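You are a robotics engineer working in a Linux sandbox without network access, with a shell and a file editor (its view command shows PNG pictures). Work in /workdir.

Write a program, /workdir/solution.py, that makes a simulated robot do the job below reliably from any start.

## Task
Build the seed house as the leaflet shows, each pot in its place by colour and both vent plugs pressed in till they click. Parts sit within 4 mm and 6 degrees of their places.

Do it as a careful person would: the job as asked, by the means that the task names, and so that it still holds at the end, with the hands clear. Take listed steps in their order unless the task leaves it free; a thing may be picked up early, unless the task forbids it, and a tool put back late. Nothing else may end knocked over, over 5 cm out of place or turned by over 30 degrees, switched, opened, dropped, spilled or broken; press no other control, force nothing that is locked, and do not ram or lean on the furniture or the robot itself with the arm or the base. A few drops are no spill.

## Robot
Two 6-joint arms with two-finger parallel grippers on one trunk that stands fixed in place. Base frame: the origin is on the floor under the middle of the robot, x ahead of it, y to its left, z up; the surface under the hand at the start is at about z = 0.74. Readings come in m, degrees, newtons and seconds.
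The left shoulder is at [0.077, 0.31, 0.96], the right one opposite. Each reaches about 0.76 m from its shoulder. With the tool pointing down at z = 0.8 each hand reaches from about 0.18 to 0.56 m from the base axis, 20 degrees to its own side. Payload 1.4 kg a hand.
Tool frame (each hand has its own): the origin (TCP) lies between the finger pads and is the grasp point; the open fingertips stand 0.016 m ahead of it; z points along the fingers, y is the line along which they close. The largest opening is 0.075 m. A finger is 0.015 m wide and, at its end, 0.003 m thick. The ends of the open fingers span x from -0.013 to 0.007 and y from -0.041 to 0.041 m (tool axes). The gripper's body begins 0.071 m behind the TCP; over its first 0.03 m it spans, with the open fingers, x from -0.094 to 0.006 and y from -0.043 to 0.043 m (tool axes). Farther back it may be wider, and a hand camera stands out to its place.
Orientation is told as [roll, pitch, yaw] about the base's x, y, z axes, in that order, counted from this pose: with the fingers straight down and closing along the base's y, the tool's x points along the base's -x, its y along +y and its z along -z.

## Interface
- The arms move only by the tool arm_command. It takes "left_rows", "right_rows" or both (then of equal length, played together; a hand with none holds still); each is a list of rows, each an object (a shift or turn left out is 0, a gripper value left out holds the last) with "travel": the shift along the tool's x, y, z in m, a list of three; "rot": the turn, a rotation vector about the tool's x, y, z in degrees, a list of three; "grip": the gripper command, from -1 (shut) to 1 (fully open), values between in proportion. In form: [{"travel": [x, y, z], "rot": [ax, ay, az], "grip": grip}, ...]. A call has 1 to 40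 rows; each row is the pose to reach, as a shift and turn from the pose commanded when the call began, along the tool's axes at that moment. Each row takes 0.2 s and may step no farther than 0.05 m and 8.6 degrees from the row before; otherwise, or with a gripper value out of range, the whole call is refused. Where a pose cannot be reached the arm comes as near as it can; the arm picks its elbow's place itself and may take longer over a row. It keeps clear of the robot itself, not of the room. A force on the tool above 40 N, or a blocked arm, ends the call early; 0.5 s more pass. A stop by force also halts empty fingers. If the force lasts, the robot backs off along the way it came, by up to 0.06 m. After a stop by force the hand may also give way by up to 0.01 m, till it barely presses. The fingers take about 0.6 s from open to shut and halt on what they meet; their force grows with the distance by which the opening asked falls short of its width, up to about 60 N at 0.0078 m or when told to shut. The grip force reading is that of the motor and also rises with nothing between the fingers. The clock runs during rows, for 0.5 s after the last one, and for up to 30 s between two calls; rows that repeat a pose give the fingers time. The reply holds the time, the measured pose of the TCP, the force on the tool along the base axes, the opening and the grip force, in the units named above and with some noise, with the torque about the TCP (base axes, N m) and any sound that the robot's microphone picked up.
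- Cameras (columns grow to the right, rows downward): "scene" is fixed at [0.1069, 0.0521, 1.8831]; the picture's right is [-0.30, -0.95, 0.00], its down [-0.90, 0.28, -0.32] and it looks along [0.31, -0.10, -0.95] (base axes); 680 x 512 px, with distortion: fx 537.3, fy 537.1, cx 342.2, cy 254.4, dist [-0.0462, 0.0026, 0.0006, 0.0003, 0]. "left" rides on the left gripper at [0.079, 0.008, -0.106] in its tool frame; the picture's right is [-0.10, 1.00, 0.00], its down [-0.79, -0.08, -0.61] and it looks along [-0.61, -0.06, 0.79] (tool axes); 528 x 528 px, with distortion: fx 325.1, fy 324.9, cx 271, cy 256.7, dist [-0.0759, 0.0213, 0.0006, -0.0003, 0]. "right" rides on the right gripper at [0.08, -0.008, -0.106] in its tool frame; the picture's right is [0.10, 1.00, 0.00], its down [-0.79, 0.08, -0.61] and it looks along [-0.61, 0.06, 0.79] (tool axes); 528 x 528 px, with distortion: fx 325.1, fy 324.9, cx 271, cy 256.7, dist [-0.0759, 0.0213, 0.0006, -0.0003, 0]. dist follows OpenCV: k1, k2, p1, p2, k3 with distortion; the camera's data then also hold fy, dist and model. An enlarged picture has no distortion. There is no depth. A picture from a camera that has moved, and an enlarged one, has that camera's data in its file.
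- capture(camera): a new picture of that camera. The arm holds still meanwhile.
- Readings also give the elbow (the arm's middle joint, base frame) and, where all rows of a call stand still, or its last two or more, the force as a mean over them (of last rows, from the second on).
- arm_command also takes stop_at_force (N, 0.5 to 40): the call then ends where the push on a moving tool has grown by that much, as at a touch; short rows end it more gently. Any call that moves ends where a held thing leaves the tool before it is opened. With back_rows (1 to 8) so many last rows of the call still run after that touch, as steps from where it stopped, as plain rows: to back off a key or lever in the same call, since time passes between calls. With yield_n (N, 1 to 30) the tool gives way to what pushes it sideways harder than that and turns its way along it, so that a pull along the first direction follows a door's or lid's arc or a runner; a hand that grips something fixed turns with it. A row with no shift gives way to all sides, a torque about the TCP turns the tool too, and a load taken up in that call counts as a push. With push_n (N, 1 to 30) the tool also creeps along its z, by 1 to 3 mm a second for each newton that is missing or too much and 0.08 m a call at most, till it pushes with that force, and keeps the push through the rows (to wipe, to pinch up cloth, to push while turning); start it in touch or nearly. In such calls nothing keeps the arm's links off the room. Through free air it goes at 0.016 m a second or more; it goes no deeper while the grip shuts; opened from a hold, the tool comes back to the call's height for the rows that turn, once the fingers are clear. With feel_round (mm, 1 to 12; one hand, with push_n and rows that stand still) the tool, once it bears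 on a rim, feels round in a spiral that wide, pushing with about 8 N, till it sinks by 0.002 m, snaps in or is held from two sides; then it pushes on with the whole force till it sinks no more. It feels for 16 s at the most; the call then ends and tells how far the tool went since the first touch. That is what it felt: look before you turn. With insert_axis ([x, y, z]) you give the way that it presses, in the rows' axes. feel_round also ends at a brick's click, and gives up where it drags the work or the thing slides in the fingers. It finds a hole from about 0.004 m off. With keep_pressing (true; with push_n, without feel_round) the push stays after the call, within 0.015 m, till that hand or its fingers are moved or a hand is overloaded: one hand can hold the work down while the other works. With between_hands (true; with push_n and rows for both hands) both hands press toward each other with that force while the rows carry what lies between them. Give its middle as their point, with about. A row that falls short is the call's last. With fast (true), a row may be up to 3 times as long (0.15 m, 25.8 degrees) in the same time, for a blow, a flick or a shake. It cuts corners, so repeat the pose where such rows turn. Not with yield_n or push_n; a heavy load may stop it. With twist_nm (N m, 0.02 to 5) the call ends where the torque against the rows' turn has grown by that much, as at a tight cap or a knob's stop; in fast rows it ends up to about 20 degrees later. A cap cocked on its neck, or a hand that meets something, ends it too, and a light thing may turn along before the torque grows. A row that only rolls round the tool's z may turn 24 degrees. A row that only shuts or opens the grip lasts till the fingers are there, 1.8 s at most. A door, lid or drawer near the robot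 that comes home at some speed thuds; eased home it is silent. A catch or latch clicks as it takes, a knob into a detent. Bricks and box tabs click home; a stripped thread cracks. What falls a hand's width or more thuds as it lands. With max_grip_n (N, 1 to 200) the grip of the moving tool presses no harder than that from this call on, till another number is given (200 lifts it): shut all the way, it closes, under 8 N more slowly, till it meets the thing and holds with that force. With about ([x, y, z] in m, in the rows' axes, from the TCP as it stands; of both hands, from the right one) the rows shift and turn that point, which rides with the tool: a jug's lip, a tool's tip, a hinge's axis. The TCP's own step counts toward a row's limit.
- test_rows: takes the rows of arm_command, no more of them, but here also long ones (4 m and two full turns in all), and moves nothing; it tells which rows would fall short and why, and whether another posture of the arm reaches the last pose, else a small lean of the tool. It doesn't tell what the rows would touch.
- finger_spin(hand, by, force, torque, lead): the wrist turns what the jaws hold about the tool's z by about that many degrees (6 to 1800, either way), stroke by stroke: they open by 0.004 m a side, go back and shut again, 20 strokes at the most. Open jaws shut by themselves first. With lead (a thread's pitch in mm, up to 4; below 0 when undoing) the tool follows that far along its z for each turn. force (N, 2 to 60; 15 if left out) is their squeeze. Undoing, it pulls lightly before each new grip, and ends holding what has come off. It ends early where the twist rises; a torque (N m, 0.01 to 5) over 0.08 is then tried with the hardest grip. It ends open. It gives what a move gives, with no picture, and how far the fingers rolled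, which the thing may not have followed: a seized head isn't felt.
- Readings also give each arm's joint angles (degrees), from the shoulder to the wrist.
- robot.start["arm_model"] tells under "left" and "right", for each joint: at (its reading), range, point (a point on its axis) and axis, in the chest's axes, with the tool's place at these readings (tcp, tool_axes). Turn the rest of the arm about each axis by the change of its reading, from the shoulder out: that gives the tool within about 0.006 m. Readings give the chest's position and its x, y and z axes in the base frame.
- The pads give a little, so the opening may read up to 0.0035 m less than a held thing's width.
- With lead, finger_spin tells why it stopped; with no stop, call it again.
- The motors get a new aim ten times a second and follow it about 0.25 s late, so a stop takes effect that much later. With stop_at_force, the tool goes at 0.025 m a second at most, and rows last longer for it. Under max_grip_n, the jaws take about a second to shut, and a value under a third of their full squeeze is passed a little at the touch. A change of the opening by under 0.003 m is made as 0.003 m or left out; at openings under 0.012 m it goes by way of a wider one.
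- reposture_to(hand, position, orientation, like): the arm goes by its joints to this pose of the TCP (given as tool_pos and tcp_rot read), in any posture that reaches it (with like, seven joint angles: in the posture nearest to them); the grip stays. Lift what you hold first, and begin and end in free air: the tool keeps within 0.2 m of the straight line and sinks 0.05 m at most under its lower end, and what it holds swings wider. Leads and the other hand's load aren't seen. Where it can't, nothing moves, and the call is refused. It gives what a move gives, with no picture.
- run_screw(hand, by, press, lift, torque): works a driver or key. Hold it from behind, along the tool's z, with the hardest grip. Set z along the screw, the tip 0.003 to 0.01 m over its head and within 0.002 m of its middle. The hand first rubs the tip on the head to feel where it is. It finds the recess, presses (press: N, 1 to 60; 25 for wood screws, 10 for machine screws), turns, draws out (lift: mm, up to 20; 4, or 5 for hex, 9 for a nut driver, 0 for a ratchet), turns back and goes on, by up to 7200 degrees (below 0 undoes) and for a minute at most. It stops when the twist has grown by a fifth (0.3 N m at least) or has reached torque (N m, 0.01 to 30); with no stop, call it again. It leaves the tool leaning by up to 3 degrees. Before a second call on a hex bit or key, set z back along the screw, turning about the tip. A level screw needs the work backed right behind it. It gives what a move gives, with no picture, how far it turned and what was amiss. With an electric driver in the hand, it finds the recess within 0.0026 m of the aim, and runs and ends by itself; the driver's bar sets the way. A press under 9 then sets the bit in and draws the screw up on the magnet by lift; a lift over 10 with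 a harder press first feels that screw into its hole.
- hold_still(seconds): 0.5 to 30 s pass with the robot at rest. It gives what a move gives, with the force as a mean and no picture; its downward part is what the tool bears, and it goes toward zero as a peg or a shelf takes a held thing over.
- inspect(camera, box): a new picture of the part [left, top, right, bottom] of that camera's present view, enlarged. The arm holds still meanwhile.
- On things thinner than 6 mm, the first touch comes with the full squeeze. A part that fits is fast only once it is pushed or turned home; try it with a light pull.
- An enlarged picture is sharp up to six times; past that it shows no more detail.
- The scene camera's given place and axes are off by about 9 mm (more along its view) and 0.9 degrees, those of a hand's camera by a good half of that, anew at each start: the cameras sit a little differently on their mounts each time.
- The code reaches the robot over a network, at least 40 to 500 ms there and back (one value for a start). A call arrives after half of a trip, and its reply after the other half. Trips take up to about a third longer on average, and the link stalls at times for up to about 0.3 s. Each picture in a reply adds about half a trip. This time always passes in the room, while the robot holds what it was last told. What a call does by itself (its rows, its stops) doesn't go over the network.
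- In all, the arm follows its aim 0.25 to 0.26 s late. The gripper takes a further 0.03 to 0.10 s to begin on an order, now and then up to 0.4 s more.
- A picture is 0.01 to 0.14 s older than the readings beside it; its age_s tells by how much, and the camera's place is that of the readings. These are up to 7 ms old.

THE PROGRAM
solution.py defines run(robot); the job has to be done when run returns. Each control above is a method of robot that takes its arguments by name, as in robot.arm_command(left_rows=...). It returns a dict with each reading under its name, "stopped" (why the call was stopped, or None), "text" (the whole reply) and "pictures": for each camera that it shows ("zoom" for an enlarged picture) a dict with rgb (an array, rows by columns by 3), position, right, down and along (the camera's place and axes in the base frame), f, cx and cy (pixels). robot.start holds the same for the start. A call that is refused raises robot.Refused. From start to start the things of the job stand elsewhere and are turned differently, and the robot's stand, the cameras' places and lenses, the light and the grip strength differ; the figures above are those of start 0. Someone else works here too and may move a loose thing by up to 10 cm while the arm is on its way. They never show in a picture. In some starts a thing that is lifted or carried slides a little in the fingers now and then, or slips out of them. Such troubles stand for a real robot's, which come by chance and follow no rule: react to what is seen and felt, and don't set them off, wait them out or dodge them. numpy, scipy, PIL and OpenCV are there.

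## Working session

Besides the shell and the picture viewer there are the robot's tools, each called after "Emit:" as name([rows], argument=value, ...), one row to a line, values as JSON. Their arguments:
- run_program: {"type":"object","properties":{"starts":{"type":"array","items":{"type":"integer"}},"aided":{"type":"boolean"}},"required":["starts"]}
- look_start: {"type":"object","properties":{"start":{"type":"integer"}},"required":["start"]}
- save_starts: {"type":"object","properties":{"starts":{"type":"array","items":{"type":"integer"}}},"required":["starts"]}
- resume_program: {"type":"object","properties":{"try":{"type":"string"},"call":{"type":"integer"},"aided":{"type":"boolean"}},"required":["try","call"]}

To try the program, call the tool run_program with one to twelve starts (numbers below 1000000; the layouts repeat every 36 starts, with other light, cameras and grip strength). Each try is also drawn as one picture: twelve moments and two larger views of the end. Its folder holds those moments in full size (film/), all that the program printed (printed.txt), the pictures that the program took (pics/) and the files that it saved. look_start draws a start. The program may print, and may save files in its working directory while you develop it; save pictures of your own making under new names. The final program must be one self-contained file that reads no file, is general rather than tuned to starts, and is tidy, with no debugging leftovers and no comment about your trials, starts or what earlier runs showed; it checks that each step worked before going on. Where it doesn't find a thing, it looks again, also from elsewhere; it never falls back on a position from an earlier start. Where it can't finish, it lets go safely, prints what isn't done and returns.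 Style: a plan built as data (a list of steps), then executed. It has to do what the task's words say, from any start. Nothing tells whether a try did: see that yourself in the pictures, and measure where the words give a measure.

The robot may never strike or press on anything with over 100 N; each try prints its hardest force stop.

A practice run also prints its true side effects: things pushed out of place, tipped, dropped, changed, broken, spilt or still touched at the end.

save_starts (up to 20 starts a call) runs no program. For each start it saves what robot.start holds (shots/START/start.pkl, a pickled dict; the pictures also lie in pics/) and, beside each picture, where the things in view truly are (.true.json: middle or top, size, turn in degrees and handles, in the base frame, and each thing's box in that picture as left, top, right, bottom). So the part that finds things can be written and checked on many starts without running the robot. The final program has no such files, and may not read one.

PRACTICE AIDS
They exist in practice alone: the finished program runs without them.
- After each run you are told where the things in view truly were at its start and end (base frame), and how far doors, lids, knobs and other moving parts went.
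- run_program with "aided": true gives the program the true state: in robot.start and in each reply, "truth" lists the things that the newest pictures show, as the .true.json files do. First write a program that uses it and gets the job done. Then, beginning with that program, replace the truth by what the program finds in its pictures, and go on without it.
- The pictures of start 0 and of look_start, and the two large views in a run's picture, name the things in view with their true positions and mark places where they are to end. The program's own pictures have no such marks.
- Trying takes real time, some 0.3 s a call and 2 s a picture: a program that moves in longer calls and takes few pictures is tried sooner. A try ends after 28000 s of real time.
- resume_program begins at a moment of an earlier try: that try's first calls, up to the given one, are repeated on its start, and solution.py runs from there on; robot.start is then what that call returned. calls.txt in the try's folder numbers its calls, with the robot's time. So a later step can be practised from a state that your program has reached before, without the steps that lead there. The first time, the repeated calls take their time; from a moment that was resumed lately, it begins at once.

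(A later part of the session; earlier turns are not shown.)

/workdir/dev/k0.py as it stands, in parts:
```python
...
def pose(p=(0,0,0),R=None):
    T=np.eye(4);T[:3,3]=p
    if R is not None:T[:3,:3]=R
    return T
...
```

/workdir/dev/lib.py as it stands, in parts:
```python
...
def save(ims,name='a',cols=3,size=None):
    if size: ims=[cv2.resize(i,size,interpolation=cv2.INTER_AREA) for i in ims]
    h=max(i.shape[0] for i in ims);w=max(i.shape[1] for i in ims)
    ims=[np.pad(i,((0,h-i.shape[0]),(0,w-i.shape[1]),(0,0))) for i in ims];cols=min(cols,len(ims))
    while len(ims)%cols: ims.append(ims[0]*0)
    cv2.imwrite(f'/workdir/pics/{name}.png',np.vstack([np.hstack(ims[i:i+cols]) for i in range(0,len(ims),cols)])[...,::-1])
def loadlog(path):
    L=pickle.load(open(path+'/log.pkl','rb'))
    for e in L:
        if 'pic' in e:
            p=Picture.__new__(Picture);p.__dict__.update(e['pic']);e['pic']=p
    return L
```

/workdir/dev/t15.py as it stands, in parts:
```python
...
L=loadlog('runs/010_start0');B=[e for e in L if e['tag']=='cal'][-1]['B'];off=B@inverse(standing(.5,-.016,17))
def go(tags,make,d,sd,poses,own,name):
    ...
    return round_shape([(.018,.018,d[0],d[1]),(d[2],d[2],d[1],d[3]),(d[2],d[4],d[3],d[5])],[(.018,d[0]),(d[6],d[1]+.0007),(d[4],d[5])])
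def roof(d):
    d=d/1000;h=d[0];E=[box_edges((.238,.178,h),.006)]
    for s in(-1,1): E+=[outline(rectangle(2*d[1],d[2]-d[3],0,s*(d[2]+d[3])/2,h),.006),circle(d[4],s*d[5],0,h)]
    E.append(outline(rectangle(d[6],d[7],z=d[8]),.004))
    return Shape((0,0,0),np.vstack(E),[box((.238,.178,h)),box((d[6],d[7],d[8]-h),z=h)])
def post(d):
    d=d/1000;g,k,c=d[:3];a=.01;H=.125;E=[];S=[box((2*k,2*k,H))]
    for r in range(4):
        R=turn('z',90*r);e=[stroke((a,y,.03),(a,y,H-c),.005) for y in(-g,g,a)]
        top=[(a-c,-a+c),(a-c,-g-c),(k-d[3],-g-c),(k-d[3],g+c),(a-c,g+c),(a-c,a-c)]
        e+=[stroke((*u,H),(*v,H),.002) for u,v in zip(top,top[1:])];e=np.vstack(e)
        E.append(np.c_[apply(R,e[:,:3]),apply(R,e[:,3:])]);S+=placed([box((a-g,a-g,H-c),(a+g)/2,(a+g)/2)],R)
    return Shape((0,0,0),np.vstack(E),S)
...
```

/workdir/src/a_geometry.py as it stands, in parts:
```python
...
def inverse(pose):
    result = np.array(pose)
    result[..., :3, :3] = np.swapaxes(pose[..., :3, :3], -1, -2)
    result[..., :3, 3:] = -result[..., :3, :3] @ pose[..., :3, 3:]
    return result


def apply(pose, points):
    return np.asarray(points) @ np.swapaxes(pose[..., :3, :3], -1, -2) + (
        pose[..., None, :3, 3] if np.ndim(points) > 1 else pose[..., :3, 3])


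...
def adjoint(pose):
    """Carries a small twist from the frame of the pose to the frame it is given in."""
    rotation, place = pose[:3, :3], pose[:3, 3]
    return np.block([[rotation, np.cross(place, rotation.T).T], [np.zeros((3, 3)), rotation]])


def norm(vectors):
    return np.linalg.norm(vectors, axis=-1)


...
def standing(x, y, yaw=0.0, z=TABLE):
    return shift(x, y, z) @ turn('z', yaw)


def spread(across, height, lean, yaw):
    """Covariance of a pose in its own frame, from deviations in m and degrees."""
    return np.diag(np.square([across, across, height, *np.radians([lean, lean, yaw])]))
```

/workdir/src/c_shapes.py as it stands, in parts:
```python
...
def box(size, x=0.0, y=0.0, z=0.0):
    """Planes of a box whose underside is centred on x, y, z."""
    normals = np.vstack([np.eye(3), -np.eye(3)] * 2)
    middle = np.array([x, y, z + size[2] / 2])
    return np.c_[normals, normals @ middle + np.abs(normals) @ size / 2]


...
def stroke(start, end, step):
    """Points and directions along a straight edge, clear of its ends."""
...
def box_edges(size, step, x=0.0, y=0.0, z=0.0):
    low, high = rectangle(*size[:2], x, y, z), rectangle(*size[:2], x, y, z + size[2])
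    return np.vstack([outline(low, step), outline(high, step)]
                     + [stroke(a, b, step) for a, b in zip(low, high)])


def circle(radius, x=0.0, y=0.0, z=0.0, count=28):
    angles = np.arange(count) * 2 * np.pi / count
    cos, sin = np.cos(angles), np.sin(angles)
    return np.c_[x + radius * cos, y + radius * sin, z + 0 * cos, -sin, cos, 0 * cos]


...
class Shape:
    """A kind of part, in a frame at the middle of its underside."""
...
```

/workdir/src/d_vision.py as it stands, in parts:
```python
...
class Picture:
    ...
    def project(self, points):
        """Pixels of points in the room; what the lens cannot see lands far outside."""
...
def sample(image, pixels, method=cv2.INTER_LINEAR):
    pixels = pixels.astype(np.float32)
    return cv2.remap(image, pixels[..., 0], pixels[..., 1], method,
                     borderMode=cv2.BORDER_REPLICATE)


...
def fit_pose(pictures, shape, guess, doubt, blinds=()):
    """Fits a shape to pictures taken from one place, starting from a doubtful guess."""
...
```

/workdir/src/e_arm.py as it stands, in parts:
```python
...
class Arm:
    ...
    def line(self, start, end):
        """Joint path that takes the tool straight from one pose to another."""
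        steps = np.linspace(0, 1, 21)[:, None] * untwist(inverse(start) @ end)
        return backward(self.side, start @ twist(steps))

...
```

View /workdir/pics/a.png

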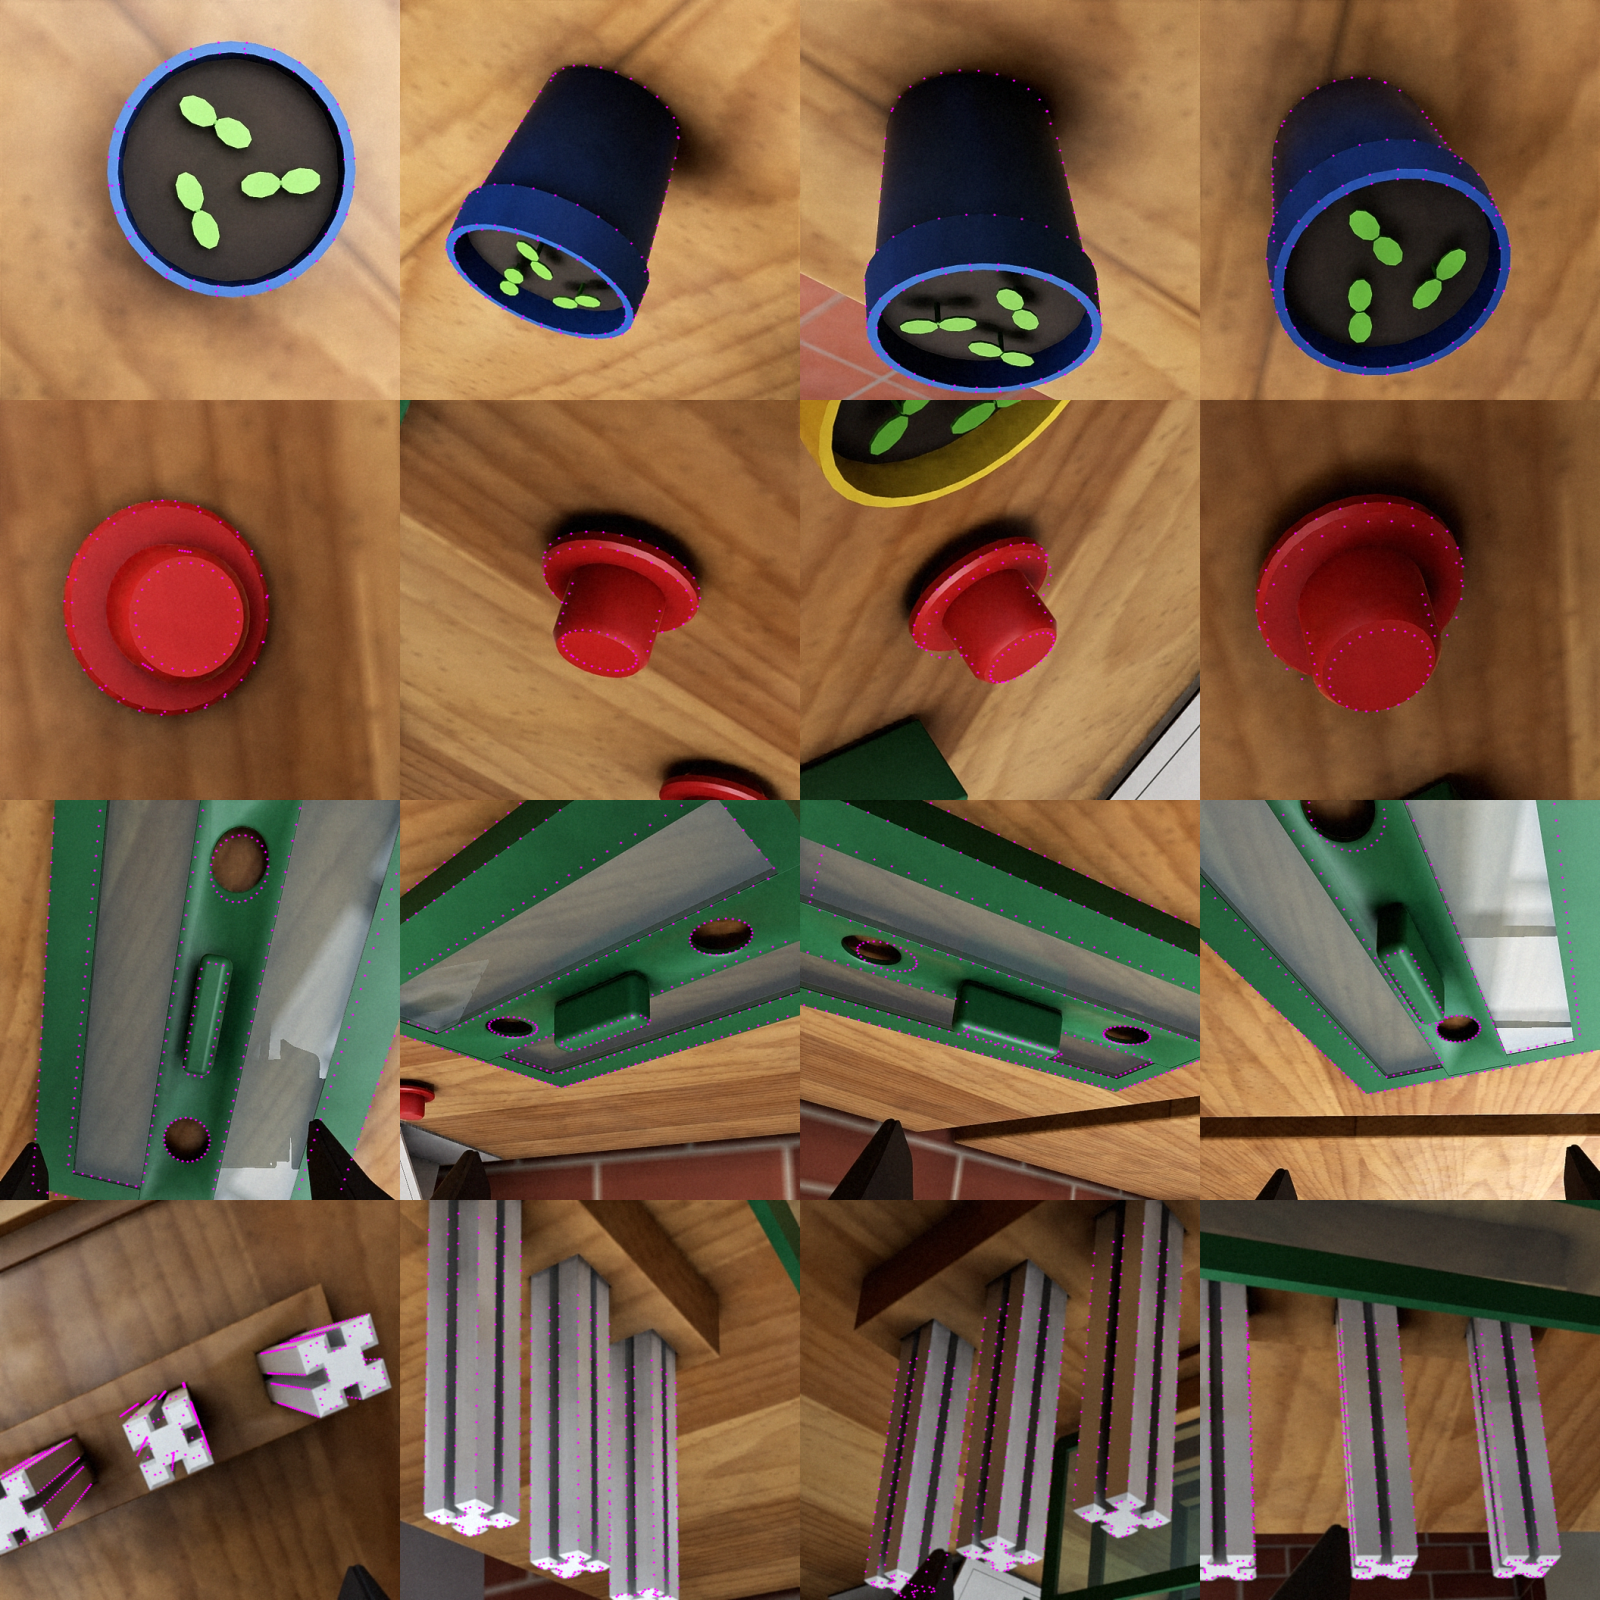

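```bash
cd /workdir; python3 - <<'E'
s=open('dev/t15.py').read()
s=s[:s.index("ims=go(")]
s=s.replace("top=[(a-c,-a+c),(a-c,-g-c),(k-d[3],-g-c),(k-d[3],g+c),(a-c,g+c),(a-c,a-c)]","top=[(a,-a),(a,-g),(k,-g),(k,g),(a,g),(a,a)]").replace("stroke((*u,H),(*v,H),.002)","stroke((*u,H-c),(*v,H-c),.0015)").replace("S=[box((2*k,2*k,H))]","S=[box((2*k,2*k,H-c))]")
s+='''
ims=go(['seed house roof zoom','seed house roof'],roof,[13,101,64,19,11.5,65,50,12,35],[3,5,5,5,3,5,5,5,.3],[standing(.544,.467,-71)],spread(.003,.0005,.1,1),'')
ims+=go(['corner post zoom'],post,[2.1,4.5,1.5,.1],[1,1,1,1],[standing(x,y,-2,.746) for x,y in[(.447,-.399),(.499,-.402),(.395,-.397)]],spread(.002,.0005,.1,.5),'')
p=L[25]['pic'];print(p.focal,norm(p.pose[:3,3]-[.44,-.4,.87]))
ims=[ims[0],ims[1],cv2.resize(p.rgb[140:310,358:528],(528,528),interpolation=cv2.INTER_CUBIC),cv2.resize(ims[4][140:310,358:528],(528,528))]
save(ims,cols=4,size=(450,450))
'''
open('dev/t16.py','w').write(s)
E
python3 dev/t16.py
```

```text
res [0.26 0.36 0.44]
d [12.29, 101.91, 64.12, 19.55, 11.9, 65.69, 49.49, 12.23, 34.64]
sd [0.07 0.1  0.04 0.05 0.06 0.08 0.29 0.13 0.1 ]
res [0.14 0.17 0.21]
d [2.07, 5.09, 0.38, 0.1]
sd [0.02 0.07 0.31 1.  ]
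[900.9 900.9] 0.2034330089677741
```

View /workdir/pics/a.png

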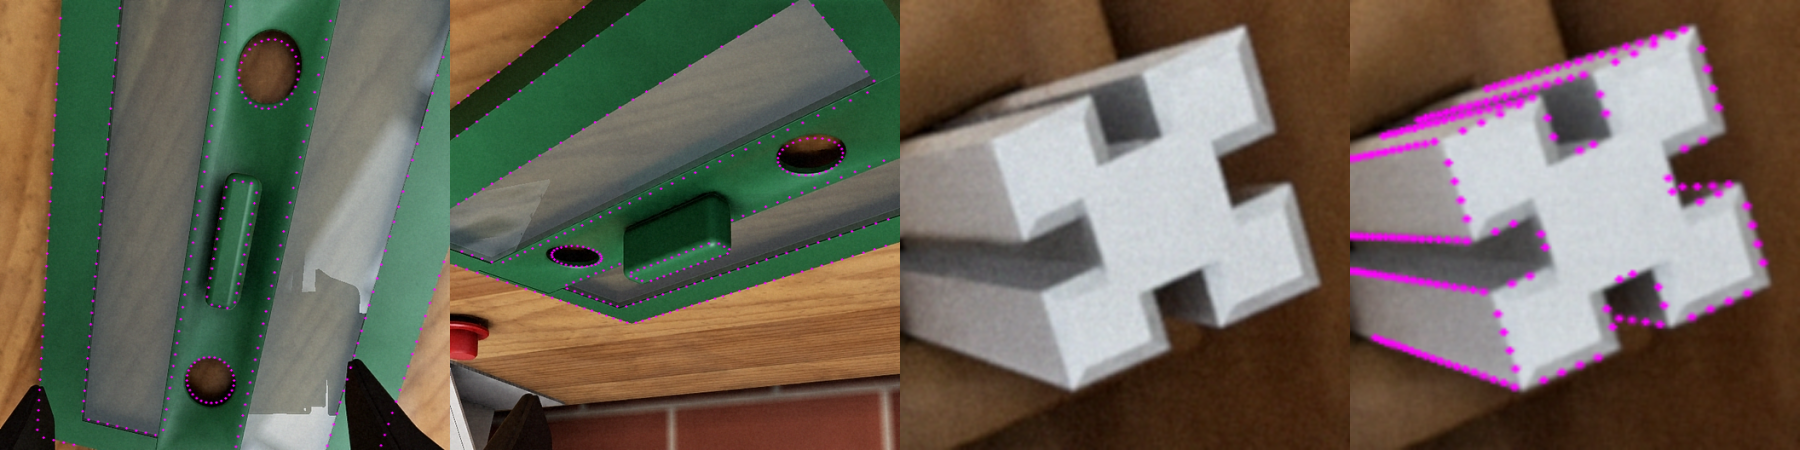

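```bash
cd /workdir; python3 - <<'E'
s=open('dev/t15.py').read()
s=s[:s.index("ims=go(")]
s+='''
def roof(d):
    d=d/1000;h=d[0];E=[box_edges((.238,.178,h),.006)]
    for s in(-1,1):
        a,b,c,k=d[1],s*d[2],s*d[3],d[9]
        E+=[stroke((-a,c+s*.003,h),(-a,b,h),.005),stroke((a,c+s*.003,h),(a,b,h),.005),stroke((-a,b,h),(a,b,h),.006),stroke((-a,c,k),(a,c,k),.006),circle(d[4],s*d[5],0,d[10])]
    return Shape((0,0,0),np.vstack(E),[box((.238,.178,h-.001)),box((.05,.013,.022),z=h)])
ims=go(['seed house roof zoom','seed house roof'],roof,[12.3,102,64,20.5,13,65.5,50,12,35,13.3,13],[3,5,5,5,3,5,5,5,.3,2,2],[standing(.544,.467,-71)],spread(.003,.0005,.1,1),'')
p=L[59]['pic']
save([ims[0],cv2.resize(ims[1][100:400,228:528],(528,528),interpolation=cv2.INTER_CUBIC),cv2.resize(ims[3][228:528,150:450],(528,528),interpolation=cv2.INTER_CUBIC)],cols=3)
'''
open('dev/t16.py','w').write(s)
E
python3 dev/t16.py
```

```text
res [0.23 0.28 0.4 ]
d [12.34, 102.17, 64.08, 21.44, 13.15, 65.99, 50.0, 12.0, 35.0, 12.35, 11.97]
sd [0.07 0.09 0.04 0.04 0.05 0.08 5.   5.   0.3  0.09 0.1 ]
```

View /workdir/pics/a.png

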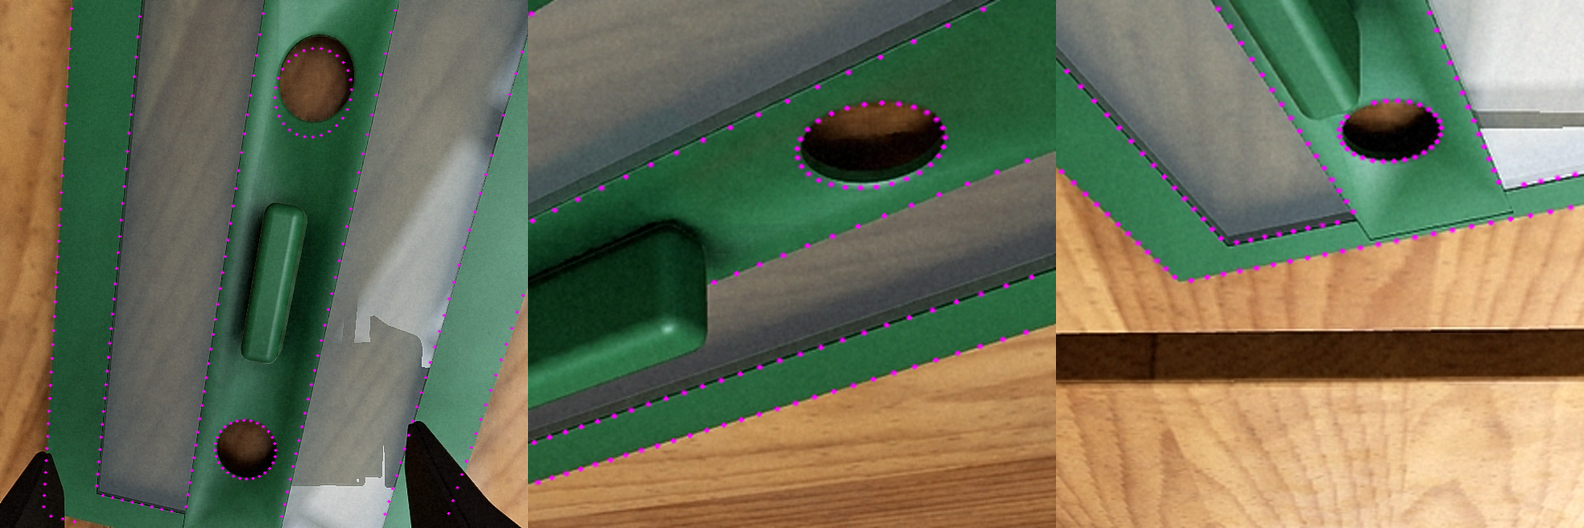

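```bash
cd /workdir; python3 - <<'E'
s=open('dev/t16.py').read()
s=s[:s.rindex("ims=go(")]
s+='''
ims=[]
for i in (56,57,58,60,62):
    p=L[i]['pic'];G=off@standing(.544,.467,-71);A=adjoint(inverse(G)@p.pose);D=spread(.003,.0005,.1,1)+A@p.doubt@A.T
    S=roof(np.array([12.3,102,64,21.5,13.1,66,50,12,35,12.3,12.]));S.edges=S.edges[(abs(S.edges[:,1])>.02)|(abs(S.edges[:,0])>.11)];p.blinds=[]
    if i==57: T=f.pose
    else: f=fit_pose([p],S,G,D);T=f.pose
    X,Y=np.meshgrid(np.arange(-.13,.13,.0002),np.arange(-.028,.028,.0002));im=sample(p.rgb,p.project(apply(T,np.stack([X,Y,X*0+.0123],-1))),cv2.INTER_CUBIC)
    for x in (-119,-102,-80,-70,-60,-50,-25,0,25,50,60,70,80,102,119): cv2.line(im,(650+5*x,120),(650+5*x,160),(255,0,255))
    ims.append(im)
save(ims[:4],cols=1)
'''
open('dev/t17.py','w').write(s)
E
python3 dev/t17.py
```

```text
(no output)
```

View /workdir/pics/a.png

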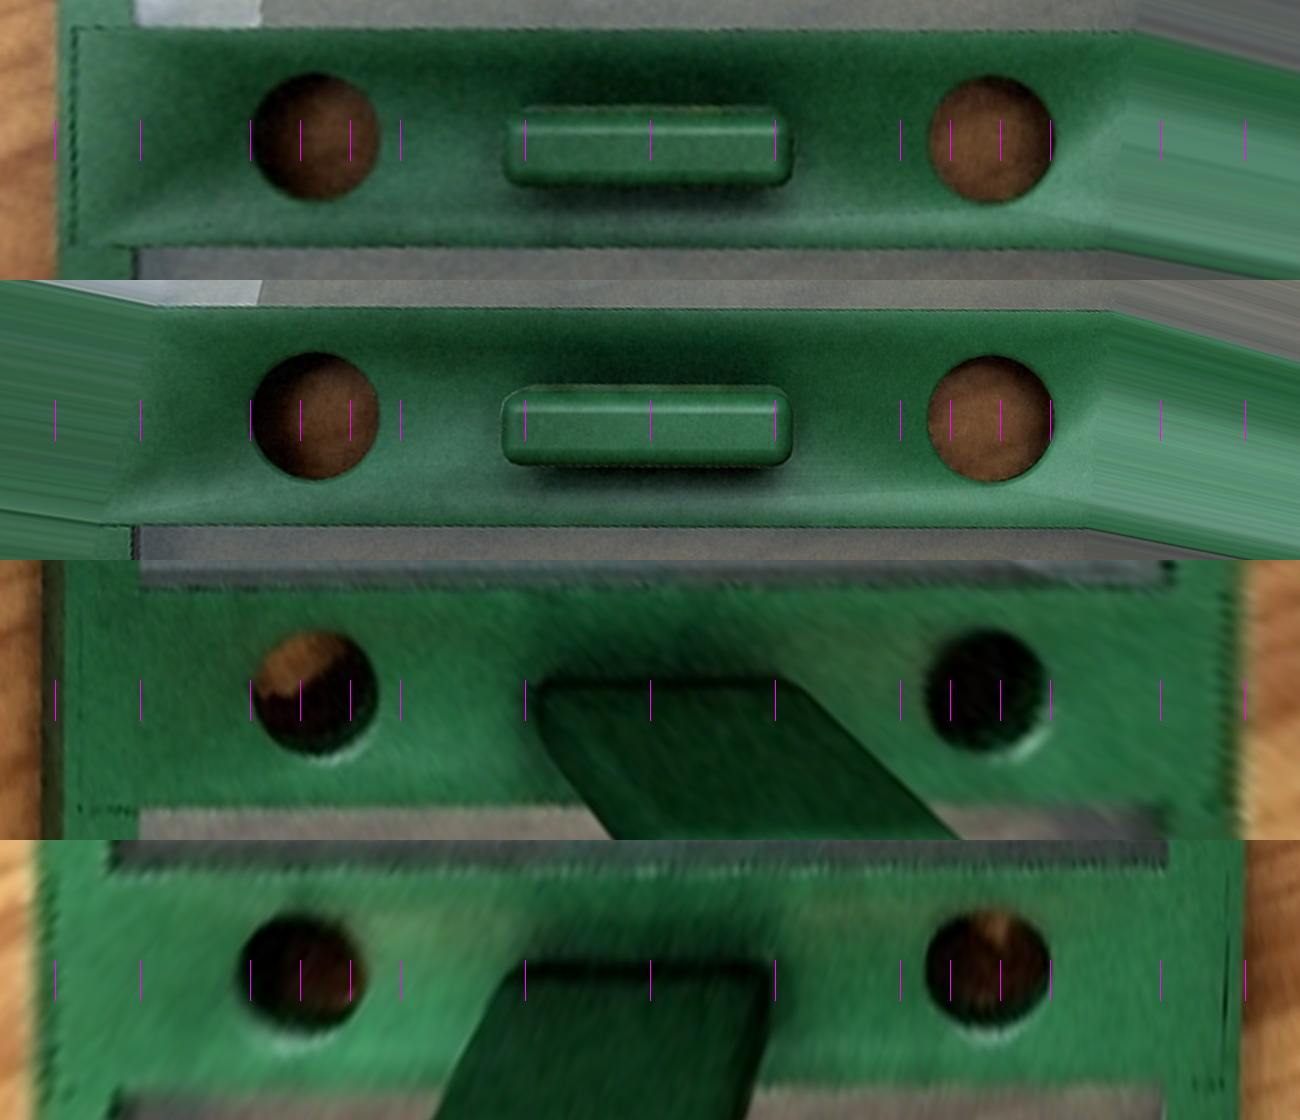

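```bash
cd /workdir; sed -i 's/\[12.3,102,64,20.5,13,65.5,50,12,35,13.3,13\]/[12.5,104,64,21.5,12.9,67.5,50,12,35,12.5,12]/' dev/t16.py; python3 dev/t16.py;  sed -i 's/\[12.5,104,64,21.5,12.9,67.5,50,12,35,12.5,12\]/[14,104,64,21.5,12.9,67.5,50,12,35,14,13.5]/' dev/t16.py; python3 dev/t16.py; python3 - <<'E'
import sys;sys.path.insert(0,'dev')
from lib import *
L=loadlog('runs/010_start0');ims=[]
for i in (72,74,78,79):
    e=L[i];p=e['pic'];T=e['other']
    # orthographic-like resample in the tool's x-z or y-z plane
    U,V=np.meshgrid(np.arange(-.13,.13,.0006),np.arange(-.25,.03,.0006))
    P=np.stack([U,U*0,V],-1) if i<76 else np.stack([U*0,U,V],-1)
    im=sample((255*(p.rgb/255)**.5).astype('u1'),p.project(apply(T,P)),cv2.INTER_CUBIC)
    for u in np.arange(-.1,.11,.05): cv2.line(im,(int((u+.13)/.0006),0),(int((u+.13)/.0006),500),(255,0,255))
    for v in np.arange(-.2,.01,.05): cv2.line(im,(0,int((v+.25)/.0006)),(500,int((v+.25)/.0006)),(255,0,255))
    ims.append(im);print(apply(inverse(T),p.pose[:3,3]))
save(ims,cols=4)
E
```

```text
res [0.13 0.19 0.21]
d [12.31, 103.97, 64.12, 21.99, 13.0, 67.59, 50.0, 12.0, 35.0, 12.08, 11.59]
sd [0.07 0.07 0.04 0.03 0.04 0.06 5.   5.   0.3  0.08 0.09]
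res [0.17 0.2  0.21]
d [12.42, 103.97, 64.11, 21.99, 13.03, 67.51, 50.0, 12.0, 35.0, 12.19, 12.2]
sd [0.08 0.08 0.04 0.03 0.04 0.07 5.   5.   0.3  0.09 0.12]
[-0.011 -0.381  0.015]
[-0.01  -0.381  0.014]
[0.348 0.028 0.046]
[-0.435 -0.044  0.049]
```

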